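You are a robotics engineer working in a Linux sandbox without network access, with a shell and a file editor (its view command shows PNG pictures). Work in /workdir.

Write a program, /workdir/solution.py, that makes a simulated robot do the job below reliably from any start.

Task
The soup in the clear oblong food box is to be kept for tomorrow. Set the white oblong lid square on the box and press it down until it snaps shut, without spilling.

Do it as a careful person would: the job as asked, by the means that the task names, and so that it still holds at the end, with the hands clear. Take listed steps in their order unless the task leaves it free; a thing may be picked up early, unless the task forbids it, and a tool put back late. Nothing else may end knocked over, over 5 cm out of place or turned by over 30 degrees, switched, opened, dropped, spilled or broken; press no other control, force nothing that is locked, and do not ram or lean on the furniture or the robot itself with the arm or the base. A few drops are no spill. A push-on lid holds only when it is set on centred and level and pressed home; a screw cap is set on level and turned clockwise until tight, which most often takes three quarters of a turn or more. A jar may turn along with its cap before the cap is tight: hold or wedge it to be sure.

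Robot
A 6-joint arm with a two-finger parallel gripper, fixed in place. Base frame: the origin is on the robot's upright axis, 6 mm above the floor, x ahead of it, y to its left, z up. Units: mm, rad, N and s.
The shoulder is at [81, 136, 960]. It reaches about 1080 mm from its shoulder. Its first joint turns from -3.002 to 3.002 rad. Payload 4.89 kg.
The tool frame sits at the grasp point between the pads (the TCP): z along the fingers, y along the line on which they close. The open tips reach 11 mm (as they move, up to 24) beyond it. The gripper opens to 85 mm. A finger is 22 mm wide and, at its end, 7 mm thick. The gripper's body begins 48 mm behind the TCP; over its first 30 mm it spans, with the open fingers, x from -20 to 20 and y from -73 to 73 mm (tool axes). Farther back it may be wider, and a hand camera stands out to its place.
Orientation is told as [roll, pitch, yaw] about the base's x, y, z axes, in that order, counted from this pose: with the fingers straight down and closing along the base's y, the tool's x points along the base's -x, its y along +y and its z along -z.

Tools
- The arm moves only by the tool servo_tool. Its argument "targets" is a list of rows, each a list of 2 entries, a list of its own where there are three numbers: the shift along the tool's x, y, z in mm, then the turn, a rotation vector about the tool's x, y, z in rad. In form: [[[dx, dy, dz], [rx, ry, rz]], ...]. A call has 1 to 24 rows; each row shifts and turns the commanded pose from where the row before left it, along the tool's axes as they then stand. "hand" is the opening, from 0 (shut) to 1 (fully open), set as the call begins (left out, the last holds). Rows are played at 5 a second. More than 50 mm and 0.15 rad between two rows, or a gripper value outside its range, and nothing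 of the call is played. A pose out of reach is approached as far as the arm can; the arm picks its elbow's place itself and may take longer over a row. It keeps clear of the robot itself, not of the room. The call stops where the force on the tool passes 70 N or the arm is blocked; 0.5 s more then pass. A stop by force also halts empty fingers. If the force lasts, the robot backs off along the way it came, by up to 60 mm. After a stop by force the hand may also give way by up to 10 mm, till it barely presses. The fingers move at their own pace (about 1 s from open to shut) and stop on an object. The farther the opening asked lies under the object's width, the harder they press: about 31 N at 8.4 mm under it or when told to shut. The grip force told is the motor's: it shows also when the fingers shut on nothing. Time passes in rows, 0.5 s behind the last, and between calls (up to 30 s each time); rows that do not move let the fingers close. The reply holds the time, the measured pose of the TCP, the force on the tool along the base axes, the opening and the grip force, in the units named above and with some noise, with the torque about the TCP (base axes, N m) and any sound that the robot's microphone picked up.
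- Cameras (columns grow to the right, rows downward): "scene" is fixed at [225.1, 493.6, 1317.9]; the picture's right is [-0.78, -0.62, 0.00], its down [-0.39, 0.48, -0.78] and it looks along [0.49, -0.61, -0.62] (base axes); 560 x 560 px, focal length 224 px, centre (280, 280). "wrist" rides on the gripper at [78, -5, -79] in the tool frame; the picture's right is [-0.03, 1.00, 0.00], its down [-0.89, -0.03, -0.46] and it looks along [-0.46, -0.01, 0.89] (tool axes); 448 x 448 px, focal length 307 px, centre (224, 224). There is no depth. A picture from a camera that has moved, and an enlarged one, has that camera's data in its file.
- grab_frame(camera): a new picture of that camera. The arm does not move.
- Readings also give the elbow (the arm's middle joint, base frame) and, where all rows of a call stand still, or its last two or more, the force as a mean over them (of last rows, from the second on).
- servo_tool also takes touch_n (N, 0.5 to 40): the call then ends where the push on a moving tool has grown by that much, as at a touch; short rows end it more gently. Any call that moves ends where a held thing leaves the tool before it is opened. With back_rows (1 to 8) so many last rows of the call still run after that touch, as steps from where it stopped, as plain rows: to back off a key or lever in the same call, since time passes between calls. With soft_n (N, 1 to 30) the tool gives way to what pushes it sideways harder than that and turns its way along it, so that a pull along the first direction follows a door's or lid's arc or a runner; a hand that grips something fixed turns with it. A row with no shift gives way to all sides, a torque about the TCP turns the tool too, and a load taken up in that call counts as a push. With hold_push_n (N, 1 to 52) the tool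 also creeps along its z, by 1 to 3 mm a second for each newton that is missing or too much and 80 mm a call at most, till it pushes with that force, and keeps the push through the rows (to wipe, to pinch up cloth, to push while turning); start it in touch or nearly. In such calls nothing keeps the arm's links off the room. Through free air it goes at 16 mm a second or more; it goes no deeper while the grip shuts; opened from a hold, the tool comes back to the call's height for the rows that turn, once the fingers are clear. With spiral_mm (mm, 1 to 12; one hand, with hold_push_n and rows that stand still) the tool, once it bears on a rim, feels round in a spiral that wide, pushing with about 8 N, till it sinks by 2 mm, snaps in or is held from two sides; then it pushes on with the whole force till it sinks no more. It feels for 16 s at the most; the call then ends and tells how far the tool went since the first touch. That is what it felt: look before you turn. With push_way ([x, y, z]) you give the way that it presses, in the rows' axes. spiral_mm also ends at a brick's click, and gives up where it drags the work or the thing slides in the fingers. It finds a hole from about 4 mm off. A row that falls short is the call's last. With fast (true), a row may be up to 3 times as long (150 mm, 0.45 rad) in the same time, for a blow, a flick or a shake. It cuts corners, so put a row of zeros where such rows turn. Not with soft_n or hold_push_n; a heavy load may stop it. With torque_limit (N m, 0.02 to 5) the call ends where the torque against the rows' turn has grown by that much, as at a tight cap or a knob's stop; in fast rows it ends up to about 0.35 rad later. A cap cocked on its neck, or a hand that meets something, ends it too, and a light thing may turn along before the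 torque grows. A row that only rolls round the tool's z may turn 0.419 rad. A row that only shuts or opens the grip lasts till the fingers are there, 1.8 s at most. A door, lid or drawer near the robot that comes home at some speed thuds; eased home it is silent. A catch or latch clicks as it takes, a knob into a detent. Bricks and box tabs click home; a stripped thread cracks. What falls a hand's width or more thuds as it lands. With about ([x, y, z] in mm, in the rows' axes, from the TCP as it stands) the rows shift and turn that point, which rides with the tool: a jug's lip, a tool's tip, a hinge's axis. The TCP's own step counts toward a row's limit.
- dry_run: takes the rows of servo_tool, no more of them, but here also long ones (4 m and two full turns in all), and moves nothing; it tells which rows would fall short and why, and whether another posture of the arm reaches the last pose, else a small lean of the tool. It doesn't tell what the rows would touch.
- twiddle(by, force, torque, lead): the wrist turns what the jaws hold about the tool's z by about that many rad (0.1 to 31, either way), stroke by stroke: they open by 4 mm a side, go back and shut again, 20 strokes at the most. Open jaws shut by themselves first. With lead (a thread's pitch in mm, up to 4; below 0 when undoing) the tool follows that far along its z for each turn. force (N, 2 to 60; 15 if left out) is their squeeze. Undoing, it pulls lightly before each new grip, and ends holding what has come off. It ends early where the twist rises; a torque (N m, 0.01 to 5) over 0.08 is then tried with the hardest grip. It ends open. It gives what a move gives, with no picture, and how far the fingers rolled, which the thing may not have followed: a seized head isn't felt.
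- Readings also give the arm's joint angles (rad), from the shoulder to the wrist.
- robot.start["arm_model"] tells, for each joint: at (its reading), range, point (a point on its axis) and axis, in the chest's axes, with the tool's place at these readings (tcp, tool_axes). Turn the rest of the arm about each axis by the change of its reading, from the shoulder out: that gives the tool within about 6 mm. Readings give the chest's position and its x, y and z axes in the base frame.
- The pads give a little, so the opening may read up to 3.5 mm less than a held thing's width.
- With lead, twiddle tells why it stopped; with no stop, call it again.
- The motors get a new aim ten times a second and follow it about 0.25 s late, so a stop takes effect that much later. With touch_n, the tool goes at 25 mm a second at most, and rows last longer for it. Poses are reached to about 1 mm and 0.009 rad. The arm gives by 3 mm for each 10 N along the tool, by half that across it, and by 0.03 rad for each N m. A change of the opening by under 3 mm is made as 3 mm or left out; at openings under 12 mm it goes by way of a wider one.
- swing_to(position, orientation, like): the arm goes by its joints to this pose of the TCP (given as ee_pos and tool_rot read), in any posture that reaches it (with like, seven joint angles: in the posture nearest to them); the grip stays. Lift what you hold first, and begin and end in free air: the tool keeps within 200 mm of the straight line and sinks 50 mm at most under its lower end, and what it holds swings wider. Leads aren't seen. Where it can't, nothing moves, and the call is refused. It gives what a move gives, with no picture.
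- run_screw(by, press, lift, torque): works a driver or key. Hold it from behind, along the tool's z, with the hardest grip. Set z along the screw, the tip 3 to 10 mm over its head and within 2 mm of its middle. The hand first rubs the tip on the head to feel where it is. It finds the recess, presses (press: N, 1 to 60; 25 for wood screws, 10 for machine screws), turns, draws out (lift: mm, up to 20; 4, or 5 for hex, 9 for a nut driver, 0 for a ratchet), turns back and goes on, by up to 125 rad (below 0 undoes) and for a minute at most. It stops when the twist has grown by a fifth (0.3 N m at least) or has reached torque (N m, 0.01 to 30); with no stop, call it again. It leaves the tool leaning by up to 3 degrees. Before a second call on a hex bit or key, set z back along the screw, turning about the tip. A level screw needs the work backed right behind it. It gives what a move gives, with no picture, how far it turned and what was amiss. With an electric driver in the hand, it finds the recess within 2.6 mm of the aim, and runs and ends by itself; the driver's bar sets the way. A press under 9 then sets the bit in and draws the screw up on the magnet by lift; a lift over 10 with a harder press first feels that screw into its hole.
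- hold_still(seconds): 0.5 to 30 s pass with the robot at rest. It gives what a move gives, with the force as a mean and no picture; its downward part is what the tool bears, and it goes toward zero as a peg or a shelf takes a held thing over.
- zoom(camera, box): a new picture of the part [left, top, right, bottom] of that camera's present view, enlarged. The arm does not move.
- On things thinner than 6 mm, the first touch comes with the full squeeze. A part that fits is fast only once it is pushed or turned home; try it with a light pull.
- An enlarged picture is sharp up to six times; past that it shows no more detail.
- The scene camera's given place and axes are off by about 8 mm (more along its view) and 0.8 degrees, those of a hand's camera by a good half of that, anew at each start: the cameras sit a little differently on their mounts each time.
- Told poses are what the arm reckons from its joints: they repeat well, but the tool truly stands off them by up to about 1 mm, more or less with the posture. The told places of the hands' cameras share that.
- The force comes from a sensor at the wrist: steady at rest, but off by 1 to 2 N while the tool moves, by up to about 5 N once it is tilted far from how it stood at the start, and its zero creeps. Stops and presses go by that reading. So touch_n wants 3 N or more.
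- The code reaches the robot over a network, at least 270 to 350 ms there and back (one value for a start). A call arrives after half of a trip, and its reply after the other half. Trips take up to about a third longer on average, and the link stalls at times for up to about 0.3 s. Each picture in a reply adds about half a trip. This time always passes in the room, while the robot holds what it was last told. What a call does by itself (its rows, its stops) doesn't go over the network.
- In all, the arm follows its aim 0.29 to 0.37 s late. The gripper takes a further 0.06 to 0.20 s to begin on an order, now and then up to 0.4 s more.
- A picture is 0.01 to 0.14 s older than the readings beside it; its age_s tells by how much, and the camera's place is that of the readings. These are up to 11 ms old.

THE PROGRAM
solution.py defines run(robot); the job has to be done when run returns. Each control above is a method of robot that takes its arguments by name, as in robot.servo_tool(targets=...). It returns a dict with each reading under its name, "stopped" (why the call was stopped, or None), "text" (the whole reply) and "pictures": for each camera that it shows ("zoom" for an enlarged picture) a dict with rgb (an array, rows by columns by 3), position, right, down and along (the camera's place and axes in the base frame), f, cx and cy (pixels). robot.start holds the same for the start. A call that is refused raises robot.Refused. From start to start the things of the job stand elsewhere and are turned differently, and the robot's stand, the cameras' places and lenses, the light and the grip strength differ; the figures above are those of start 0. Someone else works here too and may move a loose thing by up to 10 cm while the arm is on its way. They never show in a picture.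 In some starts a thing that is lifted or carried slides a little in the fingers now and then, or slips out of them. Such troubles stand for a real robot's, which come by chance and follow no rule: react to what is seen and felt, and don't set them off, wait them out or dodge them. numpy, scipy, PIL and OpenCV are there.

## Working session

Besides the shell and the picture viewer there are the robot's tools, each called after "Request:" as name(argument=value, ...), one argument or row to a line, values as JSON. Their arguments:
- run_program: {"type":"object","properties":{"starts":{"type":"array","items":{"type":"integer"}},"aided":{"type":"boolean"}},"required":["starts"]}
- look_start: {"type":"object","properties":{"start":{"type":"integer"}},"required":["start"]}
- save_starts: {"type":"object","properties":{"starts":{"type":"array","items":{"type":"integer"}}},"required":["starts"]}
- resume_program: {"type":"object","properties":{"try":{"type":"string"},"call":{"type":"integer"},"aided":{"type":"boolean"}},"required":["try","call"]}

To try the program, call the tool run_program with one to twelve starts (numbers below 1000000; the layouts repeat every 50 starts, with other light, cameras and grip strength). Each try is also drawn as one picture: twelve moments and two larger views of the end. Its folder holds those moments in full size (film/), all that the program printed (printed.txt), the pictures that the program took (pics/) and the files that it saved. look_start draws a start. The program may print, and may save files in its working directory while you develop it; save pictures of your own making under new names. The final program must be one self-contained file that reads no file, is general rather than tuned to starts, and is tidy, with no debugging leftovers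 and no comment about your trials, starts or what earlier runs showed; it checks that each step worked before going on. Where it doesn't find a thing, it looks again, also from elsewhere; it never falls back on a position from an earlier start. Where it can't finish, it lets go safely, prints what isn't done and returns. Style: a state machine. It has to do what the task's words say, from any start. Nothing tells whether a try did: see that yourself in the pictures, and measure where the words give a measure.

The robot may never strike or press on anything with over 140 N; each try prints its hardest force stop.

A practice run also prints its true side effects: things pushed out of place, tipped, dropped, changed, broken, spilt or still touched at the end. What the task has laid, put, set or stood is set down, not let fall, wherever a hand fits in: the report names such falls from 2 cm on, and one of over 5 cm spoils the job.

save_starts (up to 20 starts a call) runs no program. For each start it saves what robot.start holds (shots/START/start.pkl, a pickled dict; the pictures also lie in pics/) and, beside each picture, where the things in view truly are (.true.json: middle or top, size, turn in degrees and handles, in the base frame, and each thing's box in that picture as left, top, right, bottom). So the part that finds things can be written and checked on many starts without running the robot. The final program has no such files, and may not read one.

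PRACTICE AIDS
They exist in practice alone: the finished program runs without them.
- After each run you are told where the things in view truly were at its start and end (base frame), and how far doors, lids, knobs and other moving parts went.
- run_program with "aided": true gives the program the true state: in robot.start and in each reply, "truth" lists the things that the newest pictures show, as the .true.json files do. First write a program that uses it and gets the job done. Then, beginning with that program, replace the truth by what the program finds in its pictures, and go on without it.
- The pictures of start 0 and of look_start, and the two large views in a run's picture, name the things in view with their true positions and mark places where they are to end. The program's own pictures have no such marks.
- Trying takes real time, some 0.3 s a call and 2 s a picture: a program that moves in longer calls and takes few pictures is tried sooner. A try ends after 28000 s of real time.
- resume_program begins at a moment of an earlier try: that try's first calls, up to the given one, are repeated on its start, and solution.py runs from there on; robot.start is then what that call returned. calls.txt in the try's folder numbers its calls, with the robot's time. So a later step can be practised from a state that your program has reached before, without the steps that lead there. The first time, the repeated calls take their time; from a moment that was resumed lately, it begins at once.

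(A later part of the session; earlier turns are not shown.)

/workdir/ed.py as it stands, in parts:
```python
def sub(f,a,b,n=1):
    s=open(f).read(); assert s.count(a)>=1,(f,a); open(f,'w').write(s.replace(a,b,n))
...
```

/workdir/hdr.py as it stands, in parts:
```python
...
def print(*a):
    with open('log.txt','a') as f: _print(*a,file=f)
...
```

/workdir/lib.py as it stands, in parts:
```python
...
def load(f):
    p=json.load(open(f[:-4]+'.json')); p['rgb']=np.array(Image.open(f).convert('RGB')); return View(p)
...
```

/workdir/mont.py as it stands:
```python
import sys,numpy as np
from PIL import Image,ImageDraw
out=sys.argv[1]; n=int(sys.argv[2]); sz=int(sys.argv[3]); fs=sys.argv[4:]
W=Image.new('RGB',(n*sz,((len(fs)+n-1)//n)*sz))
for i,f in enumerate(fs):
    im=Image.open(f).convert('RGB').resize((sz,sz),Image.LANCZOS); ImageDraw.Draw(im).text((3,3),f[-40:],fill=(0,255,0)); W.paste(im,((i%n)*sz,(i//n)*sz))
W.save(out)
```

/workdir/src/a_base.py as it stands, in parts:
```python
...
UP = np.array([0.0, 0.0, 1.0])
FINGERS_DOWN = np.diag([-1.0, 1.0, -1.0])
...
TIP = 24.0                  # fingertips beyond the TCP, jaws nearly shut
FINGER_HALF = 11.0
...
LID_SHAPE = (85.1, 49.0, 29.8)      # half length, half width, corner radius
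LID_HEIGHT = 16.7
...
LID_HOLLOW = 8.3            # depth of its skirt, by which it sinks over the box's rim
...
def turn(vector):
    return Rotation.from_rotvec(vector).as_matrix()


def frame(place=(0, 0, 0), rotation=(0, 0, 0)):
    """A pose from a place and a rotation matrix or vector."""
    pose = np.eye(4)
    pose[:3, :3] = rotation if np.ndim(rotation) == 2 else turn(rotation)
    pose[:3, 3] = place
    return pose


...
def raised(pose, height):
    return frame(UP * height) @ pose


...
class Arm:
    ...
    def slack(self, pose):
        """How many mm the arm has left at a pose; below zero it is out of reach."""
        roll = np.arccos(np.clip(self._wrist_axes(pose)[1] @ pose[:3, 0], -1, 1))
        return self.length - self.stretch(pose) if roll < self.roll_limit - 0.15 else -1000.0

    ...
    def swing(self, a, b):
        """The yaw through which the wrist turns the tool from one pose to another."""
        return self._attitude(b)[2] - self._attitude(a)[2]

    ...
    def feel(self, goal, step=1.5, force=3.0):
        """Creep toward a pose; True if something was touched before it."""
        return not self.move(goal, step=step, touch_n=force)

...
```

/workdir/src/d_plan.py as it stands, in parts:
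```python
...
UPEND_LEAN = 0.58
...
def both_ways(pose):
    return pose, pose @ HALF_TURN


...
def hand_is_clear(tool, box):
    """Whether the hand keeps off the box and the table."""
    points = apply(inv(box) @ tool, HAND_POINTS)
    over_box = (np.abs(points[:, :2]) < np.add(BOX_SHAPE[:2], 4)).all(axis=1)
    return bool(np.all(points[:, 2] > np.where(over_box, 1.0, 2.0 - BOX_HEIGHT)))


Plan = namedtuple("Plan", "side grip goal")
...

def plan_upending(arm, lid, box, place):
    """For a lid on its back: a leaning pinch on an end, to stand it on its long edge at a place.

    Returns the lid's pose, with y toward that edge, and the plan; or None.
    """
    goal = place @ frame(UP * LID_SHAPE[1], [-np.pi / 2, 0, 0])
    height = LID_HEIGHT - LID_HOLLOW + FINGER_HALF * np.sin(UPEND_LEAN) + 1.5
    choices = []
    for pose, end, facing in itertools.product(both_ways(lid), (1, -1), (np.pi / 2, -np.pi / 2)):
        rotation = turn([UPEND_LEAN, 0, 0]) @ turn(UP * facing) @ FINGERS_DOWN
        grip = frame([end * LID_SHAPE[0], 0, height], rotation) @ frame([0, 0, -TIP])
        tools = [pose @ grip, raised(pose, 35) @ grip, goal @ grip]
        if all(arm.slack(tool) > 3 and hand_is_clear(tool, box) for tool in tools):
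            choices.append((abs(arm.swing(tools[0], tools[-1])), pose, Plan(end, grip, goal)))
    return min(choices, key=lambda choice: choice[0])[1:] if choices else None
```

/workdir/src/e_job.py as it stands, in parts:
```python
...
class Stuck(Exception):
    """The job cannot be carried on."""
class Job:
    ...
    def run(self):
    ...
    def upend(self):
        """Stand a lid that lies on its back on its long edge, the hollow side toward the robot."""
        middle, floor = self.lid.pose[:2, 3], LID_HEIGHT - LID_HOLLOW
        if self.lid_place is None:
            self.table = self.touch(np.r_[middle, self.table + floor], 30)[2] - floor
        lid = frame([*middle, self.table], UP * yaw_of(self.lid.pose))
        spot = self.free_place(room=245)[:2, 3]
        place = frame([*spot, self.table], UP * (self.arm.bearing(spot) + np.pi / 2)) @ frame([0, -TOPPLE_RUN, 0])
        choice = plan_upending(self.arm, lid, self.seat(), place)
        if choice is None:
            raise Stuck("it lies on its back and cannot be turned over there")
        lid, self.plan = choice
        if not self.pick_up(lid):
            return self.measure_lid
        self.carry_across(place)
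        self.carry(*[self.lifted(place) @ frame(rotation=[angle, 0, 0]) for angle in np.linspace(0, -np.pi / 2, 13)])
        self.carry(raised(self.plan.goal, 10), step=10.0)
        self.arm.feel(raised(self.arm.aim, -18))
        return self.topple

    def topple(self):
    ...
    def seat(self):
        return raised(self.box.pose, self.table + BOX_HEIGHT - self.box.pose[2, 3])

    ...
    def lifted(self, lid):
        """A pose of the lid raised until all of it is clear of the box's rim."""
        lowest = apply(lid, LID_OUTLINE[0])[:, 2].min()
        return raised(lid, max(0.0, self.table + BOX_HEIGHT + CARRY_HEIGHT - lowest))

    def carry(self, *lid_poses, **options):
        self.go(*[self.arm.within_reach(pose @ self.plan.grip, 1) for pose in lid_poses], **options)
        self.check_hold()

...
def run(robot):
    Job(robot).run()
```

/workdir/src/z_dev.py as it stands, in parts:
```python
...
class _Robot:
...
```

```bash
cd /workdir && cat src/b_fit.py src/c_survey.py src/z_dev.py exp/drop1.py build.sh
```

```text
LID_OUTLINE = outline(LID_SHAPE)
BOX_OUTLINE = outline(BOX_SHAPE)


def lid_contour(eye):
    """Points and normals of the lid's top edge, where its shaded wall does not show beyond it."""
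    points, normals = LID_OUTLINE
    keep = np.sum((eye - points) * normals, axis=1) < 0.04 * eye[2]
    return points[keep] + UP * LID_EDGE, normals[keep]


def box_contour(eye):
    """Points and normals of the outer edge of the box's rim."""
    points, normals = BOX_OUTLINE
    wall_seen = np.sum((eye - points) * normals, axis=1) > 0
    return points - np.outer(wall_seen, UP * BOX_FLANGE), normals


def clear_pixels(view):
    """Mask of the pixels that the gripper does not cover."""
    mask = np.zeros(view.rgb.shape[:2], np.uint8)
    mask[4:-4, 4:-4] = 1
    if view.tool is not None:
        half = view.gap / 2
        tip = TIP - 13 * (view.gap / JAW_SPAN) ** 2
        pad = [(tip + 1, 12, half - 1.5, half + 9), (-14, 12, half - 1.5, half + 15)]
        link = [(-14, 15, half - 1, half + 18), (-40, 21, half - 1, half + 16), (-75, 21, 4, 20)]
        knuckle = [(-20, 15, half + 16, half + 32), (-42, 15, half + 16, half + 52), (-80, 15, 45, 75)]
        for side, sections in itertools.product((-1, 1), (pad, link, knuckle)):
            corners = [(sx * x, side * y, z) for z, x, *ys in sections for sx in (-1, 1) for y in ys]
            pixels = view.project(apply(view.tool, corners)).astype(np.int32)
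            cv2.fillConvexPoly(mask, cv2.convexHull(pixels), 0)
    return mask


def sample(image, pixels, order=1):
    return map_coordinates(image, [pixels[..., 1], pixels[..., 0]], order=order, mode="nearest")


class Tracer:
    """Fits a contour that is brighter inside than outside to one view."""

    def __init__(self, view, kind):
        self.view, self.kind = view, kind
        self.clear = clear_pixels(view)
        grey = whiteness(cv2.GaussianBlur(view.rgb, (0, 0), 0.8))
        sharp = cv2.GaussianBlur(grey, (0, 0), 0.7) - cv2.GaussianBlur(grey, (0, 0), 4.0)
        self.slope = np.gradient(sharp)[::-1]

    def eye(self, pose):
        return apply(inv(pose), self.view.camera[:3, 3])

    def contour(self, pose):
        return self.kind.contour(self.eye(pose))

    def trace(self, pose, points, normals):
        """The points' pixels, their outward directions in the picture, and which of them are in view."""
        pixels = self.view.project(apply(pose, points))
        along = self.view.project(apply(pose, points + np.cross(UP, normals))) - pixels
        outward = along[:, ::-1] * [1, -1] / np.maximum(norm(along, axis=1, keepdims=True), 1e-9)
        beyond = self.view.project(apply(pose, points + normals)) - pixels
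        outward *= np.sign(np.sum(outward * beyond, axis=1, keepdims=True))
        return pixels, outward, sample(self.clear, pixels, 0) > 0

    def fall(self, pixels, outward):
        """How sharply the brightness falls outward at these pixels."""
        return -sum(sample(self.slope[k], pixels) * outward[..., k] for k in (0, 1))

    def search(self, pixels, outward, span):
        """The strongest edge within span of each pixel, and whether there is one."""
        steps = np.arange(-span, span + 0.1, 0.5)
        line = pixels[:, None] + steps[:, None] * outward[:, None]
        along = outward[:, None, ::-1] * [1, -1]
        fall = np.mean([self.fall(line + k * along, outward[:, None]) for k in (-1.5, 0, 1.5)], axis=0)
        fall = gaussian_filter1d(fall, 1.0, axis=1, mode="nearest")
        rows, best = np.arange(len(fall)), fall[:, 1:-1].argmax(axis=1) + 1
        before, peak, after = (fall[rows, best + k] for k in (-1, 0, 1))
        offset = steps[best] + 0.25 * (after - before) / np.maximum(2 * peak - before - after, 1e-6)
        found = (peak > self.kind.least_step) & (peak > before) & (peak > after)
        return pixels + offset[:, None] * outward, found

    def edges(self, pose, span):
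        """The contour's points that have an edge within span pixels, that edge, and its outward direction."""
        points, normals = self.contour(pose)
        pixels, outward, seen = self.trace(pose, points, normals)
        pixels, found = self.search(pixels, outward, span)
        return [values[seen & found] for values in (points, pixels, outward)]

    def support(self, pose):
        """The share of the outline in view along which an edge shows, at the top or foot of the outer wall."""
        points, normals = self.kind.outline
        shown = []
        for height in self.kind.wall:
            pixels, outward, seen = self.trace(pose, points + UP * height, normals)
            shown.append(self.search(pixels, outward, 2.0)[1])
        wall_seen = np.sum((self.eye(pose) - points) * normals, axis=1) > 0
        return np.sum(seen & (shown[0] & wall_seen | shown[1])) / max(seen.sum(), 30)

    def shows_well(self, pose):
        """Whether a thing faces the camera and is large in the picture, mostly clear of the gripper."""
        eye, seen = self.eye(pose), self.trace(pose, *self.kind.outline)[2]
        return eye[2] > 0.25 * norm(eye) and self.view.focal > 0.6 * norm(eye) and seen.mean() > 0.6

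    def fit(self, guess, spread, spans, pivot=(0, 0, 0)):
        """The best pose within about spread of a guess, and its support."""
        x = np.zeros(6)

        def pose_of(x):
            shift, rotation = np.split(x * spread, 2)
            return guess @ frame(shift) @ about(pivot, rotation)

        def misses(x):
            return np.sum((self.view.project(apply(pose_of(x), points)) - pixels) * outward, axis=1)

        for span in spans:
            points, pixels, outward = self.edges(pose_of(x), span)
            if len(points) < 12:
                return guess, 0.0
            x = solve(misses, x, 4.0, np.divide(span, (2, 3, 5, 5)))
        return pose_of(x), self.support(pose_of(x))


def fit_box(tracer, guess):
    """The box's pose in a view, from a guess that lies over the soup's middle."""
    view = tracer.view
    eye = view.camera[:3, 3]
    soup = guess[:3, 3] - UP * (BOX_HEIGHT - SOUP_DEPTH)
    shifts = np.stack(np.meshgrid(*[np.arange(-6, 6.1, 1.5)] * 2), axis=-1).reshape(-1, 1, 2)
    trials = []
    for far, high, yaw in itertools.product(np.arange(0.88, 1.13, 0.02), (16, 24, 32, 40), (-0.03, 0, 0.03)):
        pose = frame(eye + far * (soup - eye) + UP * high, UP * (yaw_of(guess) + yaw))
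        pixels, outward, seen = tracer.trace(pose, *tracer.contour(pose))
        scores = np.clip(tracer.fall(pixels[seen] + shifts, outward[seen]), -1, 3).sum(axis=1)
        shift = shifts[scores.argmax(), 0] * apply(inv(view.camera), pose[:3, 3])[2] / view.focal
        trials.append((scores.max(), frame(view.camera[:3, :2] @ shift) @ pose))
    trials.sort(key=lambda trial: -trial[0])
    fits = [tracer.fit(pose, [10, 10, 10, 0.01, 0.01, 0.1], (4, 3, 2.5)) for _, pose in trials[:5]]
    return max(fits, key=lambda fit: fit[1])


def fit_lid(tracer, guess):
    """The lid's pose in a view, from a guess of it that may lack the tilt."""
    best = guess, 0.0
    for lean in [(0, 0), (0.5, 0), (-0.5, 0), (0, 0.4), (0, -0.4), (0.4, 0.3), (-0.4, 0.3), (0.4, -0.3), (-0.4, -0.3)]:
        fit = tracer.fit(guess @ frame(rotation=[*lean, 0]), [20, 20, 20, 0.1, 0.1, 0.3], (24, 16, 8, 4, 3))
        best = max(best, fit, key=lambda fit: fit[1])
        if best[1] > 0.92:
            break
    return best


Kind = namedtuple("Kind", "name spot fit outline wall contour least_step freedom")
BOX = Kind("box", spot_box, fit_box, BOX_OUTLINE, (-BOX_FLANGE, 0), box_contour, 0.8, [50, 50, 50, 0, 0, 0.5])
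LID = Kind("lid", spot_lid, fit_lid, LID_OUTLINE, (0, LID_EDGE), lid_contour, 2.0, [50, 50, 50, 0.5, 0.5, 0.5])


def recognise(kind, view, table, expected=None):
    """The pose of a thing anywhere in a view, or None."""
    tracer = Tracer(view, kind)
    guesses = kind.spot(view, table) + ([] if expected is None else [expected])
    best = None, 0.66
    for guess in guesses:
        pose, support = kind.fit(tracer, guess)
        if support > best[1] and tracer.shows_well(pose):
            best = pose, support
        if best[1] > 0.92:
            break
    return best[0]


def still_lies_at(view, lid):
    """Whether a view shows the lid at that pose."""
    pose, support = Tracer(view, LID).fit(lid, [5, 5, 5, 0.02, 0.02, 0.05], (12, 6, 3))
    return support > 0.55 and norm(difference(lid, pose)[:2]) < 3.5


class BoxWatch:
    """Tells from the scene camera whether soup shows where none was, so that the box has been moved."""

    def __init__(self, robot, box):
        scene = View(robot.start["pictures"]["scene"])
        corner = np.clip(scene.project(box[:3, 3] - UP * 15) - 45, 0, np.subtract(scene.rgb.shape[1::-1], 90))
        self.robot, self.window = robot, [int(edge) + size for size in (0, 90) for edge in corner]
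        view = self.zoom()
        box = recognise(BOX, view, box[2, 3] - BOX_HEIGHT)
        self.bare = None
        if box is not None:
            known = ((redness(view.rgb) > 40) | (whiteness(view.rgb) > 150)).astype(np.uint8)
            hull = np.vstack([apply(raised(box, -depth), BOX_OUTLINE[0]) for depth in (0, BOX_HEIGHT)])
            cv2.fillConvexPoly(known, cv2.convexHull(view.project(hull).astype(np.int32)), 1)
            self.bare = cv2.dilate(known, np.ones((7, 7))) == 0

    def zoom(self):
        return View(self.robot.zoom(camera="scene", box=self.window)["pictures"]["zoom"])

    def sees_move(self):
        if self.bare is None:
            return False
        fresh = (self.bare & (redness(self.zoom().rgb) > 80)).astype(np.uint8)
        return cv2.morphologyEx(fresh, cv2.MORPH_OPEN, np.ones((7, 7))).sum() > 600


class Thing:
    """A thing at one resting place, with the edges seen and the heights felt there."""

    def __init__(self, kind, pose):
        self.kind = kind
        self.pose = pose if kind is LID else frame(pose[:3, 3], UP * yaw_of(pose))
        self.tracers, self.sightings = [], []
        self.floor_points = []

    def add(self, view, pose):
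        if pose[:3, 0] @ self.pose[:3, 0] < 0:
            pose = pose @ HALF_TURN
        self.tracers.append(Tracer(view, self.kind))
        self.sightings.append(self.tracers[-1].edges(pose, 2.5))

    def retrace(self, span):
        self.sightings = [tracer.edges(self.pose, span) for tracer in self.tracers]

    def misses(self):
        """For each view, how far its edges lie from the contour, in pixels."""
        return [np.sum((tracer.view.project(apply(self.pose, points)) - pixels) * outward, axis=1)
                for tracer, (points, pixels, outward) in zip(self.tracers, self.sightings)]

    def stood_still(self):
        return min(tracer.support(self.pose) for tracer in self.tracers) > 0.62


class Survey:
    """Adjusts the things' poses and the hand camera's mount together."""

    MOUNT_SPREAD = np.array([4, 4, 7, 0.008, 0.008, 0.008])
    EDGE_TRUST = 0.16
    TOUCH_TRUST = 25.0

    def __init__(self):
        self.things = []
        self.mount = np.eye(4)

    def adjust(self):
        guesses = [thing.pose for thing in self.things]
        touches = [(thing, point) for thing in self.things for point in thing.floor_points]

        def misses(x):
            self.mount = frame(*np.split(x[:6] * self.MOUNT_SPREAD, 2))
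            seen = []
            for thing, guess, change in zip(self.things, guesses, x[6:].reshape(-1, 6)):
                thing.pose = guess @ frame(*np.split(change * thing.kind.freedom, 2))
                for tracer in thing.tracers:
                    tracer.view.camera = tracer.view.told @ self.mount
                seen += thing.misses()
            felt = [apply(inv(thing.pose), point)[2] - LID_FLOOR for thing, point in touches]
            return np.concatenate([felt] + seen)

        x = np.r_[difference(np.eye(4), self.mount) / self.MOUNT_SPREAD, np.zeros(6 * len(guesses))]
        trust = np.where(np.arange(len(misses(x))) < len(touches), self.TOUCH_TRUST, self.EDGE_TRUST)
        misses(solve(misses, x, trust, (30, 10, 3, 1.5, 0.8, 0.8)))

    def take_in(self, thing):
        """Add a thing, unless its views disagree because it was moved meanwhile."""
        self.things = self.things[:3] + self.things[3:][-2:] + [thing]
        self.adjust()
        thing.retrace(2.5)
        self.adjust()
        if thing.stood_still():
            return True
        self.things.pop()
        self.adjust()
        return False




# ---- development logging
import pickle, time, traceback
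_LOG = []; _T = {}; _VIEWS = []
def log(*a):
    _LOG.append(' '.join(str(x) for x in a))
def _r(x, n=1): return '[' + ' '.join(f'{v:.{n}f}' for v in np.ravel(x)) + ']'
def _d(x): return _r(x[:3]) + _r(np.degrees(x[3:]))
class _Robot:
    def __init__(s, robot):
        s._r = robot; s.start = robot.start; s.Refused = robot.Refused; s.n = 0; s.t = 0
    def __getattr__(s, name):
        def call(**kw):
            assert s.n < 1500
            r = getattr(s._r, name)(**kw); s.n += 1; s.t = r.get('t', s.t)
            for t in r.get('truth', []):
                if t['name'] in ('lid', 'food box'): _T[t['name']] = t
            h = [l for l in r['text'].splitlines() if l.startswith('heard')]
            if name == 'servo_tool':
                log(f'    #{s.n}', len(kw['targets']), {k: round(v, 2) for k, v in kw.items() if k != 'targets'}, _r(r['ee_pos']), _r(r['tool_rot'], 3), 'F', _r(r['contact_force']), 'gap', r['finger_gap'], r['gripper_force'])
            if r['stopped'] or h: log(f'  #{s.n} STOP', str(r['stopped'])[:70], h, _r(r.get('contact_force', [])))
            if 'short' in r['text'] or 'reach' in r['text']: log('  TEXT', [l for l in r['text'].splitlines() if 'short' in l or 'reach' in l])
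            return r
        return call
def _err(name, pose):
    t = _T.get(name)
    if not t: return _r(pose[:3, 3]) + f' yaw {np.degrees(yaw_of(pose)):.1f} slope {_r(pose[2,:2],3)}'
    c = apply(pose, [0, 0, 8.3 if name == 'lid' else -30.2])
    return f"{_r(t['centre'],0)} tilt {t['tilt']} err {_r(c - t['centre'])} {(np.degrees(yaw_of(pose)) - t['yaw'] + 90) % 180 - 90:.1f} slope {_r(pose[2,:2],3)}"
def _wrap(cls, name, after=None, before=None):
    f = getattr(cls, name)
    def g(self, *a, **k):
        b = before(self, *a) if before else None
        r = f(self, *a, **k)
        if after: after(self, r, b, *a)
        return r
    g.__name__ = name
    setattr(cls, name, g)
for _n in 'measure_box measure_lid feel_lid grasp bring_over set_on put_back let_go press finish recover give_up upend topple fetch pull_nearer inspect'.split():
    if hasattr(Job, _n): _wrap(Job, _n, before=lambda s, *a, n=_n: log(f'{n} #{s.robot.n} t={s.robot.t}', *a))
_wrap(Survey, 'take_in', after=lambda s, r, b, th: log('  take_in', r, th.kind.name, _err('lid' if th.kind is LID else 'food box', th.pose), 'sup', _r([t.support(th.pose) for t in th.tracers], 2), 'M', _d(difference(np.eye(4), s.mount))))
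_wrap(Job, 'feel_lid', after=lambda s, r, b: log('  felt lid', _err('lid', s.lid.pose), 'box', _err('food box', s.box.pose), 'dz', round(s.box.pose[2, 3] - s.seat()[2, 3], 1), 'M', _d(difference(np.eye(4), s.survey.mount))))
_wrap(Job, 'check_grip', before=lambda s: s.held_lid(), after=lambda s, r, b: log('  grip change', _d(difference(b, s.held_lid())), 'share', round(_S[0], 2), 'gap', s.arm.gap, s.arm.reply['gripper_force'], _err('lid', s.held_lid())))
_wrap(Job, 'set_on', after=lambda s, r, b: log('  set at', _d(difference(s.plan.goal, s.held_lid()))))
_wrap(Job, 'touch', after=lambda s, r, b, p, *a: log('  touch', round(r[2] - p[2], 2), 'over table', round(r[2] - s.table, 1), 'lean', round(np.pi - tilt_of(s.arm.pose), 2)))
_S = [0]
_wrap(Tracer, 'fit', after=lambda s, r, b, *a: _S.__setitem__(0, r[1]))
_wrap(Job, 'box_unmoved', after=lambda s, r, b: log('  box_unmoved', r, s.watch.bare is not None, s.alarms))
_pg = plan_grip
def plan_grip(arm, lid, *a, **k):
    t = time.time(); p = _pg(arm, lid, *a, **k)
    log('  plan', p and (p.side, _r(apply(p.grip, [0, 0, TIP])), _r(p.grip[:2, 2], 2), int(arm.slack(lid @ p.grip)), int(arm.slack(p.goal @ p.grip)), round(float(arm.swing(lid @ p.grip, p.goal @ p.grip)), 2)), f'{time.time() - t:.1f}s')
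    return p
_rc = recognise
def recognise(kind, *a):
    p = _rc(kind, *a)
    if p is None: log('  NOT recognised', kind.name)
    return p
def run(robot):
    job = Job(_Robot(robot))
    try:
        _DEV(job) if '_DEV' in globals() else job.run()
    except Exception:
        log(traceback.format_exc()); print('EXC')
    log('end', job.robot.n, job.robot.t)
    open('log.txt', 'w').write('\n'.join(_LOG) + '\n')
def _DEV(job):
    rng=np.random.default_rng(int(job.arm.pose[0,3]*10+job.arm.pose[1,3]*100+1e5)); left=[3]; orig=job.carry_across
    def across(goal):
        if left[0] and norm(goal[:2,3]-job.box.pose[:2,3])<5:
            left[0]-=1
            s=job.held_lid(); d=s[:2,3]-goal[:2,3]; r=rng.uniform(35,115); k=r/norm(d)
            sw=job.arm.swing(job.arm.aim,job.lifted(goal)@job.plan.grip)
            orig(frame([*(d*k),0])@goal@frame(rotation=UP*-sw*k)); log(f'dropped #{int(r)}')
            job.arm.set_gap(15); job.arm.set_gap(0); raise Setback
        orig(goal)
    job.carry_across=across
    job.run()
#!/bin/bash
cd /workdir; cat src/[a-e]_*.py > solution.py; [ "$1" = final ] || cat src/z_dev.py $1 >> solution.py; python3 -c "import ast;ast.parse(open('solution.py').read())"; python3 -m pyflakes solution.py 2>/dev/null; wc -l solution.py
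```

```bash
cd /workdir && tail -40 runs/027_start62/log.txt | cut -c1-260; ls runs/027_start62 runs/027_start62/pics | tail -40
```

```text
  touch 0.16 over table 17.9 lean 0.0
    #47 2 {} [933.1 37.3 829.2] [-0.002 0.002 0.046] F [-0.4 -0.4 -0.2] gap 0.0 20.6
  felt lid [932 38 765] tilt 3 err [0.7 -0.6 1.4] -0.1 slope [-0.057 0.008] box [902 138 781] tilt 0 err [0.4 -0.5 1.8] 0.4 slope [0.000 0.000] dz -0.6 M [-2.9 3.4 5.3][-0.1 0.2 -0.0]
grasp #47 t=105.7
  box_unmoved False True 0
measure_box #47 t=105.7
    #48 7 {'hand': 1.0} [915.6 139.3 1014.1] [0.002 -0.030 0.161] F [-0.3 0.2 0.4] gap 85.1 0.1
    #51 16 {'hand': 1.0} [857.8 119.5 935.6] [0.000 0.002 -1.742] F [0.3 -0.4 0.4] gap 85.1 0.1
    #53 16 {'hand': 1.0} [909.2 184.2 920.2] [0.002 0.000 0.163] F [-0.5 -0.4 0.3] gap 85.1 0.1
    #55 16 {'hand': 1.0} [925.8 178.1 935.7] [0.000 0.000 2.058] F [-0.5 0.4 0.0] gap 85.1 0.1
  take_in True box [902 138 781] tilt 0 err [0.5 -0.2 1.3] 0.2 slope [0.000 0.000] sup [1.00 0.73 0.74 0.98] M [-2.9 3.1 5.2][-0.2 0.1 -0.1]
grasp #56 t=123.7
  box_unmoved True True 0
  plan (1, '[0.0 43.0 13.1]', '[-0.13 -0.08]', 21, 51, 0.04) 0.0s
    #58 15 {'hand': 0.28} [962.7 4.0 825.2] [0.086 -0.077 0.719] F [-0.6 -0.1 0.5] gap 23.6 0.0
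    #60 8 {'touch_n': 3.0} [962.3 3.5 800.9] [0.086 -0.077 0.721] F [-0.2 -0.2 0.7] gap 23.6 0.0
    #61 5 {} [962.7 3.2 795.0] [0.078 -0.070 0.721] F [-0.5 -0.3 0.3] gap 23.6 0.0
    #62 2 {'hand': 0.0} [962.6 3.2 795.0] [0.080 -0.070 0.721] F [-0.7 -0.3 0.6] gap 12.0 25.9
    #63 3 {} [961.5 3.4 810.1] [0.078 -0.070 0.721] F [-0.2 -0.6 -0.1] gap 12.0 25.6
  grip change [-0.4 0.0 0.1][-0.1 0.1 -0.1] share 0.64 gap 12.0 25.6 [932 38 780] tilt 3 err [0.9 -0.0 1.4] -0.2 slope [0.057 0.000]
    #65 5 {} [961.5 2.6 877.5] [0.078 -0.070 0.721] F [-0.1 -0.6 -0.8] gap 12.3 26.0
bring_over #65 t=140.0
    #66 5 {} [942.5 63.2 872.4] [0.079 -0.131 0.747] F [-0.1 -0.1 0.0] gap 12.3 25.6
dropped #41
    #67 2 {'hand': 0.18} [942.5 63.3 872.4] [0.077 -0.131 0.747] F [-0.1 -0.3 0.5] gap 15.2 0.1
    #68 2 {'hand': 0.0} [942.5 63.3 872.3] [0.077 -0.131 0.747] F [-0.1 -0.3 0.2] gap 0.0 20.1
recover #68 t=145.1
let_go #68 t=145.1
    #69 2 {'hand': 0.28} [942.5 63.3 872.3] [0.077 -0.131 0.747] F [0.1 -0.5 0.2] gap 23.9 0.1
    #70 4 {} [942.5 63.3 902.3] [0.077 -0.131 0.747] F [0.0 -0.2 -0.2] gap 23.9 0.0
measure_lid #70 t=149.0
    #71 8 {'hand': 1.0} [930.0 99.9 970.4] [0.000 -0.019 0.115] F [0.3 0.4 0.1] gap 84.7 0.0
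    #73 16 {'hand': 1.0} [968.8 62.8 899.4] [-0.068 0.019 1.918] F [-0.5 0.5 -0.2] gap 84.7 0.0
    #75 16 {'hand': 1.0} [981.8 50.4 896.6] [-0.003 -0.108 0.026] F [-0.4 0.8 0.2] gap 84.7 0.1
    #77 17 {'hand': 1.0} [923.6 -4.8 898.4] [-0.004 -0.003 -1.875] F [0.5 0.2 0.0] gap 84.7 0.0
  take_in True lid [962 20 759] tilt 180 err [1.0 -0.9 4.6] -0.4 slope [0.000 -0.007] sup [0.80 0.80 0.80 0.80] M [-2.9 3.3 5.3][-0.1 0.2 -0.1]
upend #78 t=167.2
give_up #78 t=167.2 it lies on its back and cannot be turned over there
    #79 17 {} [551.9 301.2 1032.3] [-0.002 -0.007 0.000] F [0.5 -0.1 0.3] gap 84.7 0.0
end 79 172.8
024_wrist.json
024_wrist.png
030_zoom.json
030_zoom.png
033_wrist.json
033_wrist.png
039_wrist.json
039_wrist.png
050_wrist.json
050_wrist.png
052_wrist.json
052_wrist.png
055_wrist.json
055_wrist.png
058_wrist.json
058_wrist.png
065_wrist.json
065_wrist.png
066_zoom.json
066_zoom.png
068_wrist.json
068_wrist.png
071_wrist.json
071_wrist.png
074_wrist.json
074_wrist.png
075_zoom.json
075_zoom.png
077_wrist.json
077_wrist.png
083_wrist.json
083_wrist.png
093_wrist.json
093_wrist.png
095_wrist.json
095_wrist.png
098_wrist.json
098_wrist.png
101_wrist.json
101_wrist.png
```

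```bash
cd /workdir && cat lib.py | head -60; cat t9.py; python3 mont.py /tmp/m.png 2 448 runs/027_start62/pics/{093,095,098,101}_wrist.png; grep -n "take_in" runs/027_start62/log.txt | cut -c1-200
```

```text
import glob,pickle,json,sys
for _f in sorted(glob.glob('/workdir/src/[a-e]_*.py')): exec(open(_f).read())
from PIL import Image
def mkview(d):
    v=View.__new__(View); v.__dict__.update(d); v.rgb=v.rgb.astype(np.float32); return v
def load(f):
    p=json.load(open(f[:-4]+'.json')); p['rgb']=np.array(Image.open(f).convert('RGB')); return View(p)
def R(x,n=1): return '['+' '.join(f'{v:.{n}f}' for v in np.ravel(x))+']'
def DD(x): return R(x[:3])+R(np.degrees(x[3:]))
from lib import *
import re,time
class Rb: pass
for s in range(30):
    rb=Rb(); rb.start=pickle.load(open(f'shots/{s}/start.pkl','rb')); arm=Arm(rb)
    T={t['name']:t for f in glob.glob(f'shots/{s}/pics/*.true.json') for t in json.load(open(f))['things']}
    b=T['food box']; box=frame(np.add(b['centre'],[0,0,30.2]),UP*np.radians(b['yaw'])); table=box[2,3]-60.5
    l=spot_lid(View(rb.start['pictures']['scene']),table)[0]
    o=[]
    for y in (0,np.pi):
        lid=frame([*l[:2,3],table+5.1],turn(UP*(yaw_of(l)+y))@turn([0,-LYING_TILT,0])); t=time.time()
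        p=plan_grip(arm,lid,box,[box,box@HALF_TURN],True)
        o.append(p and (R(apply(p.grip,[0,0,TIP])[0],0),R(p.grip[:2,2],2),int(arm.slack(lid@p.grip)),int(arm.slack(p.goal@p.grip)),round(time.time()-t,1)))
    print(s,R(box[:2,3],0),R(l[:2,3],0),*o)
6:  take_in True box [902 138 781] tilt 0 err [0.3 -0.5 3.9] 0.2 slope [0.000 0.000] sup [1.00 0.99 0.99 1.00] M [-3.3 3.7 3.4][-0.2 0.2 0.1]
12:  take_in True lid [956 -148 765] tilt 3 err [0.2 -1.2 0.3] -0.2 slope [-0.058 -0.008] sup [1.00 1.00 1.00 1.00] M [-2.8 3.1 6.2][-0.1 0.1 -0.0]
44:  take_in True lid [932 38 765] tilt 3 err [0.8 -0.6 0.6] -0.1 slope [-0.058 0.006] sup [0.94 1.00 0.83 0.88] M [-2.9 3.1 5.8][-0.1 0.2 -0.1]
59:  take_in True box [902 138 781] tilt 0 err [0.5 -0.2 1.3] 0.2 slope [0.000 0.000] sup [1.00 0.73 0.74 0.98] M [-2.9 3.1 5.2][-0.2 0.1 -0.1]
84:  take_in True lid [962 20 759] tilt 180 err [1.0 -0.9 4.6] -0.4 slope [0.000 -0.007] sup [0.80 0.80 0.80 0.80] M [-2.9 3.3 5.3][-0.1 0.2 -0.1]
```

View /tmp/m.png

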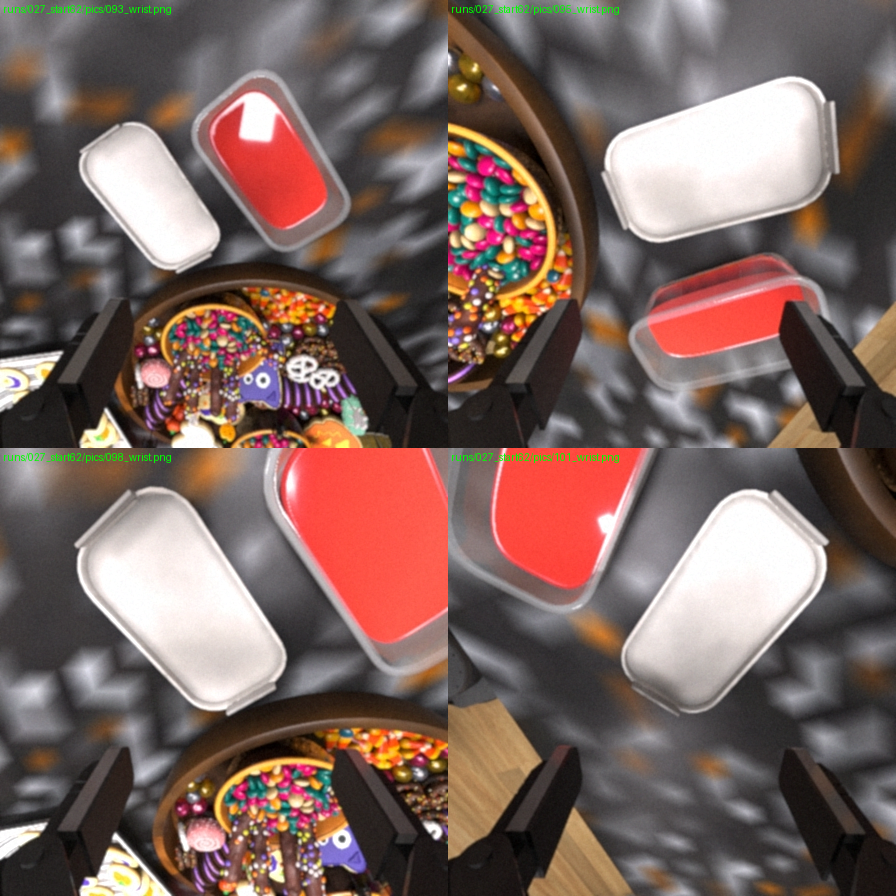

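```bash
cd /workdir && cat ed.py && cat > /tmp/e.py <<'EOF'
from ed import *
s=open(D).read()
i=s.index('def plan_upending')
s=s[:i]+'''def plan_end_grip(arm, lid, box, goal, lean):
    """For a lid on its back: a pinch on an end of its skirt, leaning toward a long edge.

    Returns the lid's pose, with y toward that edge, and the plan that brings it to a goal; or None.
    """
    height = LID_HEIGHT - LID_HOLLOW + FINGER_HALF * np.sin(lean) + 1.5
    choices = []
    for pose, end, facing in itertools.product(both_ways(lid), (1, -1), (np.pi / 2, -np.pi / 2)):
        rotation = turn([lean, 0, 0]) @ turn(UP * facing) @ FINGERS_DOWN
        grip = frame([end * LID_SHAPE[0], 0, height], rotation) @ frame([0, 0, -TIP])
        tools = [pose @ grip, raised(pose, 35) @ grip, goal @ grip]
        if all(arm.slack(tool) > 3 and hand_is_clear(tool, box) for tool in tools):
            choices.append((abs(arm.swing(tools[0], tools[-1])), pose, Plan(end, grip, goal)))
    return min(choices, key=lambda choice: choice[0])[1:] if choices else None


'''
open(D,'w').write(s)
sub(E,'''        """Stand a lid that lies on its back on its long edge, the hollow side toward the robot."""
''','''        """Stand a lid that lies on its back on its long edge, or first move it to where that can be done."""
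''')
sub(E,'''        choice = plan_upending(self.arm, lid, self.seat(), place)
        if choice is None:
            raise Stuck("it lies on its back and cannot be turned over there")
        lid, self.plan = choice
''','''        stand = place @ frame(UP * LID_SHAPE[1], [-np.pi / 2, 0, 0])
        for goal, lean in [(stand, UPEND_LEAN), (place, 0.15), (place, 0.3)]:
            choice = plan_end_grip(self.arm, lid, self.seat(), goal, lean)
            if choice:
                break
        else:
            raise Stuck("it lies on its back and cannot be turned over there")
        lid, self.plan = choice
''')
sub(E,'''        self.carry(*[self.lifted(place) @ frame(rotation=[angle, 0, 0]) for angle in np.linspace(0, -np.pi / 2, 13)])
        self.carry(raised(self.plan.goal, 10), step=10.0)
        self.arm.feel(raised(self.arm.aim, -18))
        return self.topple
''','''        if goal is stand:
            self.carry(*[self.lifted(place) @ frame(rotation=[-k * np.pi / 24, 0, 0]) for k in range(13)])
        self.carry(raised(goal, 10), step=10.0)
        self.arm.feel(raised(self.arm.aim, -18))
        return self.topple if goal is stand else self.let_go
''')
EOF
PYTHONPATH=. python3 /tmp/e.py && ./build.sh exp/drop1.py
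```

```text
def sub(f,a,b,n=1):
    s=open(f).read(); assert s.count(a)>=1,(f,a); open(f,'w').write(s.replace(a,b,n))
def between(f,a,b,new):
    s=open(f).read(); i=s.index(a); j=s.index(b,i+1); open(f,'w').write(s[:i]+new+s[j:])
A,B,C,D,E,Z=['/workdir/src/'+x for x in 'a_base.py b_fit.py c_survey.py d_plan.py e_job.py z_dev.py'.split()]
1164 solution.py
```

Request:
run_program(
  starts=[62],
  aided=true,
)

```text
start 62: the program ran to its end; ended at 449 s after 202 calls; force stops 0; side effects: none; picture: runs/028_start62/film.png
truly, at the start (base frame, mm): food box middle [902.0, 138.0, 781.0], turned 44.0 degrees
truly, at the end (base frame, mm): food box middle [901.0, 143.0, 781.0], turned 45.0 degrees; lid middle [901.0, 143.0, 811.0], turned -135.0 degrees
The lid is on the box and has snapped shut.
```

```bash
cd /workdir && grep -v "^    #" runs/028_start62/log.txt | cut -c1-200 | sed -n 30,120p
```

```text
  grip change [0.2 0.1 -0.0][-0.1 0.0 -0.0] share 1.0 gap 12.0 26.0 [941 42 780] tilt 3 err [-0.0 -0.6 1.1] 0.3 slope [0.056 0.001]
bring_over #66 t=145.8
dropped #41
recover #69 t=151.8
let_go #69 t=151.8
measure_lid #71 t=155.4
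  take_in True lid [938 82 793] tilt 47 err [-1.0 0.4 3.0] 0.0 slope [0.008 0.707] sup [0.66 0.66 0.68 0.65] M [-2.7 2.9 5.4][-0.2 0.1 -0.1]
fetch #79 t=175.4
  plan (1, '[-28.0 43.0 12.4]', '[0.13 -0.20]', 9, 66, 1.27) 0.1s
  grip change [2.1 0.3 0.1][-0.3 0.3 0.5] share 0.73 gap 12.3 25.5 [937 86 811] tilt 44 err [1.6 -1.8 1.0] -0.3 slope [0.025 0.699]
put_back #88 t=193.9
  grip change [0.2 -0.1 0.5][-0.6 0.1 0.1] share 0.87 gap 12.3 25.8 [955 -149 843] tilt 1 err [0.7 -0.6 1.6] -0.1 slope [-0.005 -0.018]
  #94 STOP stopped in row 9: the force on the tool changed by as much as was aske [] [-0.7 0.5 -0.3]
let_go #94 t=208.1
measure_lid #96 t=211.6
  take_in True lid [955 -150 765] tilt 3 err [0.7 -1.1 1.0] 0.4 slope [-0.059 -0.007] sup [1.00 1.00 1.00 1.00] M [-2.7 3.0 5.4][-0.2 0.1 -0.1]
feel_lid #104 t=231.2
  #106 STOP stopped in row 11: the force on the tool changed by as much as was ask [] [0.3 -0.1 1.3]
  touch -0.19 over table 17.4 lean 0.0
  felt lid [955 -150 765] tilt 3 err [0.7 -1.2 0.4] 0.4 slope [-0.058 -0.005] box [901 139 781] tilt 0 err [1.5 -1.1 0.2] 0.2 slope [0.000 0.000] dz -1.1 M [-2.7 2.9 5.7][-0.1 0.1 -0.1]
grasp #107 t=241.0
  box_unmoved False True 0
measure_box #107 t=241.0
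  take_in True box [901 139 781] tilt 0 err [1.1 -1.0 1.3] -0.1 slope [0.000 0.000] sup [1.00 1.00 0.99 1.00] M [-2.9 3.0 5.7][-0.1 0.1 -0.1]
grasp #116 t=259.9
  box_unmoved True True 0
  plan (-1, '[0.0 -43.0 11.7]', '[0.00 0.08]', 80, 98, -1.13) 0.0s
  grip change [-0.9 -0.0 -0.2][-0.1 -0.0 0.2] share 1.0 gap 12.0 25.8 [955 -150 778] tilt 3 err [0.5 -0.8 1.5] -0.5 slope [0.062 -0.005]
bring_over #126 t=280.1
dropped #112
recover #129 t=286.8
let_go #129 t=286.8
measure_lid #131 t=290.4
  take_in True lid [924 28 765] tilt 3 err [1.1 -0.6 0.8] -0.4 slope [-0.058 -0.001] sup [0.95 1.00 0.89 0.93] M [-2.9 2.9 5.7][-0.2 0.2 -0.1]
feel_lid #139 t=309.5
  #141 STOP stopped in row 12: the force on the tool changed by as much as was ask [] [-0.5 -0.2 1.4]
  touch 0.2 over table 18.4 lean 0.0
  felt lid [925 28 765] tilt 3 err [0.1 -0.6 1.4] -0.3 slope [-0.054 0.001] box [901 139 781] tilt 0 err [1.1 -1.0 1.6] -0.1 slope [0.000 0.000] dz -0.7 M [-2.9 3.0 5.5][-0.2 0.2 -0.1]
grasp #142 t=319.7
  box_unmoved False True 0
measure_box #142 t=319.7
  take_in True box [901 139 781] tilt 0 err [1.1 -0.9 1.5] -0.1 slope [0.000 0.000] sup [0.99 0.77 0.78 1.00] M [-3.0 3.0 5.2][-0.2 0.2 -0.1]
grasp #151 t=338.1
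  box_unmoved True True 0
  plan (1, '[0.0 43.0 13.1]', '[-0.13 -0.08]', 20, 52, -0.1) 0.0s
  grip change [0.2 0.3 -0.3][0.3 0.2 -0.0] share 1.0 gap 12.0 26.0 [925 28 779] tilt 3 err [-0.5 -0.6 2.0] -0.5 slope [0.060 0.002]
bring_over #161 t=359.4
  grip change [-0.0 0.0 0.0][-0.0 0.0 -0.0] share 0.22 gap 12.3 26.3 [902 137 834] tilt 10 err [-0.4 1.0 9.4] 0.1 slope [0.004 0.001]
  box_unmoved True True 0
set_on #164 t=361.6
  #173 STOP stopped in row 5: the force on the tool changed by as much as was aske [] [-0.2 -0.9 1.3]
  set at [-1.8 -3.8 -6.5][-0.3 0.1 0.2]
let_go #173 t=379.9
measure_lid #175 t=383.4
  take_in True lid [901 143 812] tilt 0 err [0.5 -1.0 1.4] -0.1 slope [-0.001 0.000] sup [1.00 1.00 1.00 1.00] M [-2.8 3.0 5.2][-0.2 0.1 -0.1]
press #183 t=403.3
  #185 STOP stopped in row 10: the force on the tool changed by as much as was ask [] [0.3 -0.2 1.6]
  touch -0.84 over table 63.9 lean 0.0
  #191 STOP None ['heard: snap'] [-5.2 -0.5 19.4]
measure_lid #193 t=427.3
  take_in True lid [901 143 811] tilt 0 err [1.0 -1.2 1.0] -0.1 slope [0.001 -0.001] sup [1.00 1.00 1.00 1.00] M [-2.7 2.9 5.4][-0.2 0.1 -0.2]
finish #201 t=443.8
end 202 448.7
```

View /workdir/runs/028_start62/film.png

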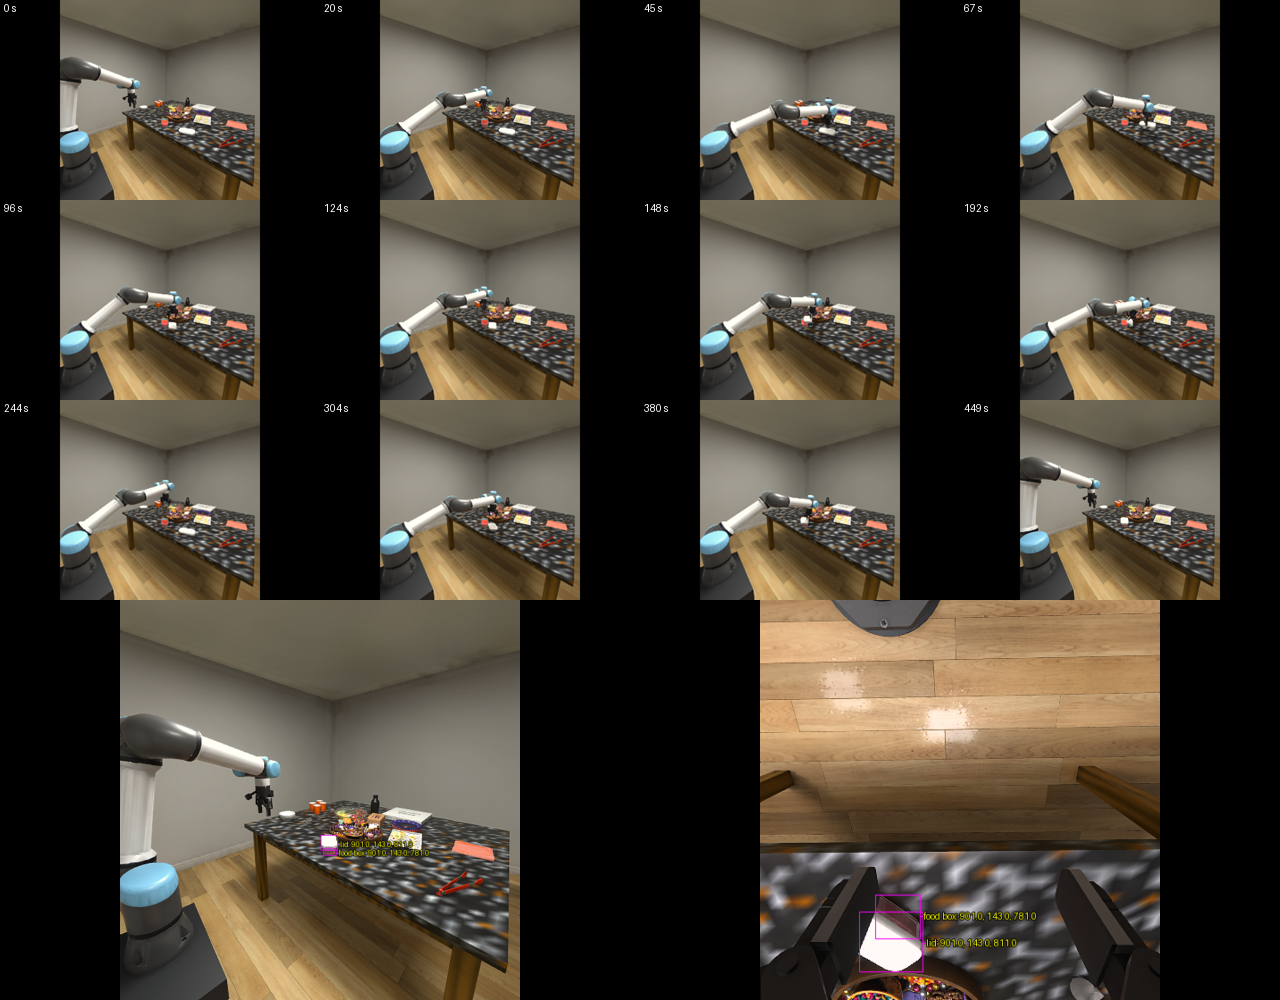

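```bash
cd /workdir && python3 - <<'EOF'
import pickle
s=pickle.load(open('shots/12/start.pkl','rb'))
import numpy as np
m={k:np.asarray(v).tolist() if not isinstance(v,str) else v for k,v in s['arm_model'].items()}
open('exp/res62.py','w').write(f'''
_init=_Robot.__init__
def _i(s, robot):
    _init(s, robot); s.start=dict(robot.start)
    s.start.setdefault('arm_model', {m!r})
    s.start['pictures']=dict(s.start.get('pictures',{{}})); s.start['pictures']['scene']=robot.grab_frame(camera='scene')['pictures']['scene']
_Robot.__init__=_i
def _DEV(job):
    job.table=751.6; job.lid_place=frame([956,-148,757]); job.home=frame([552,301,1032],FINGERS_DOWN)
    job.run()
''')
print(s.keys())
EOF
grep -n "over table\|felt" runs/027_start62/log.txt | cut -c1-150; tail -5 runs/027_start62/calls.txt | cut -c1-150; ./build.sh exp/res62.py
```

```text
dict_keys(['stopped', 'text', 't', 'ee_pos', 'tool_rot', 'contact_force', 'torque', 'finger_gap', 'gripper_force', 'joint angles', 'elbow', 'chest position', 'chest axes', 'pictures', 'arm_model'])
17:  touch 0.3 over table 15.4 lean 0.01
19:  felt lid [956 -148 765] tilt 3 err [0.2 -1.2 0.6] -0.2 slope [-0.058 -0.008] box [902 138 781] tilt 0 err [0.4 -0.5 1.2] 0.3 slope [0.000 0.000] 
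49:  touch 0.16 over table 17.9 lean 0.0
51:  felt lid [932 38 765] tilt 3 err [0.7 -0.6 1.4] -0.1 slope [-0.057 0.008] box [902 138 781] tilt 0 err [0.4 -0.5 1.8] 0.4 slope [0.000 0.000] dz 
75 161.8 s servo_tool
76 162.1 s grab_frame
77 167.2 s servo_tool
78 167.6 s grab_frame
79 172.8 s servo_tool
1162 solution.py
```

Request:
resume_program(
  try="027_start62",
  call=78,
  aided=true,
)

```text
start 62: the program ran to its end; ended at 216 s after 21 calls; force stops 0; side effects: none; picture: runs/029_start62/film.png
truly, at the start (base frame, mm): food box middle [902.0, 138.0, 781.0], turned 44.0 degrees
truly, at the end (base frame, mm): food box middle [901.0, 139.0, 781.0], turned 44.0 degrees
Not done: the lid is not snapped shut on the box, because it lies on its back and cannot be turned over there.
```

```bash
cd /workdir && grep -v "^    #" runs/029_start62/log.txt | cut -c1-220; tail -22 src/d_plan.py; grep -n "def upend" -A32 src/e_job.py
```

```text
measure_box #0 t=0
  take_in True box [901 139 781] tilt 0 err [0.6 -0.2 2.0] 0.0 slope [0.000 0.000] sup [1.00 0.99 1.00 0.99] M [-2.8 2.3 5.4][-0.4 0.2 -0.1]
measure_lid #10 t=189.1
  take_in True lid [962 20 759] tilt 180 err [1.0 -0.7 4.1] -0.3 slope [-0.000 -0.010] sup [0.80 0.79 0.80 0.80] M [-2.7 2.5 5.9][-0.3 0.1 -0.2]
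upend #19 t=210.8
give_up #19 t=210.8 it lies on its back and cannot be turned over there
end 20 216.3
            total += 20 * (1 + pick[2, 2])
            if slack > 3 and total < best_cost and hand_is_clear(goal @ grip, box):
                best, best_cost = Plan(side, grip, goal), total
    return best


def plan_end_grip(arm, lid, box, goal, lean):
    """For a lid on its back: a pinch on an end of its skirt, leaning toward a long edge.

    Returns the lid's pose, with y toward that edge, and the plan that brings it to a goal; or None.
    """
    height = LID_HEIGHT - LID_HOLLOW + FINGER_HALF * np.sin(lean) + 1.5
    choices = []
    for pose, end, facing in itertools.product(both_ways(lid), (1, -1), (np.pi / 2, -np.pi / 2)):
        rotation = turn([lean, 0, 0]) @ turn(UP * facing) @ FINGERS_DOWN
        grip = frame([end * LID_SHAPE[0], 0, height], rotation) @ frame([0, 0, -TIP])
        tools = [pose @ grip, raised(pose, 35) @ grip, goal @ grip]
        if all(arm.slack(tool) > 3 and hand_is_clear(tool, box) for tool in tools):
            choices.append((abs(arm.swing(tools[0], tools[-1])), pose, Plan(end, grip, goal)))
    return min(choices, key=lambda choice: choice[0])[1:] if choices else None


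150:    def upend(self):
151-        """Stand a lid that lies on its back on its long edge, or first move it to where that can be done."""
152-        middle, floor = self.lid.pose[:2, 3], LID_HEIGHT - LID_HOLLOW
153-        if self.lid_place is None:
154-            self.table = self.touch(np.r_[middle, self.table + floor], 30)[2] - floor
155-        lid = frame([*middle, self.table], UP * yaw_of(self.lid.pose))
156-        spot = self.free_place(room=245)[:2, 3]
157-        place = frame([*spot, self.table], UP * (self.arm.bearing(spot) + np.pi / 2)) @ frame([0, -TOPPLE_RUN, 0])
158-        stand = place @ frame(UP * LID_SHAPE[1], [-np.pi / 2, 0, 0])
159-        for goal, lean in [(stand, UPEND_LEAN), (place, 0.15), (place, 0.3)]:
160-            choice = plan_end_grip(self.arm, lid, self.seat(), goal, lean)
161-            if choice:
162-                break
163-        else:
164-            raise Stuck("it lies on its back and cannot be turned over there")
165-        lid, self.plan = choice
166-        if not self.pick_up(lid):
167-            return self.measure_lid
168-        self.carry_across(place)
169-        if goal is stand:
170-            self.carry(*[self.lifted(place) @ frame(rotation=[-k * np.pi / 24, 0, 0]) for k in range(13)])
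171-        self.carry(raised(goal, 10), step=10.0)
172-        self.arm.feel(raised(self.arm.aim, -18))
173-        return self.topple if goal is stand else self.let_go
174-
175-    def topple(self):
176-        """Let the standing lid go, reach over it and tip it onto its hollow side."""
177-        stand, self.plan = self.plan.goal, None
178-        self.last_seen["lid"] = apply(stand, UP * TOPPLE_RUN)
179-        self.arm.set_gap(PINCH_GAP)
180-        self.go(self.arm.aim @ frame(UP * -50), step=10.0)
181-        points = apply(stand, [(0, -90, 60), (0, -90, -32), (0, -38, -32), (0, -38, 22)])
182-        way = [self.arm.pointing_at(point, (0, 0, TIP), self.arm.bearing(point)) for point in points]
```

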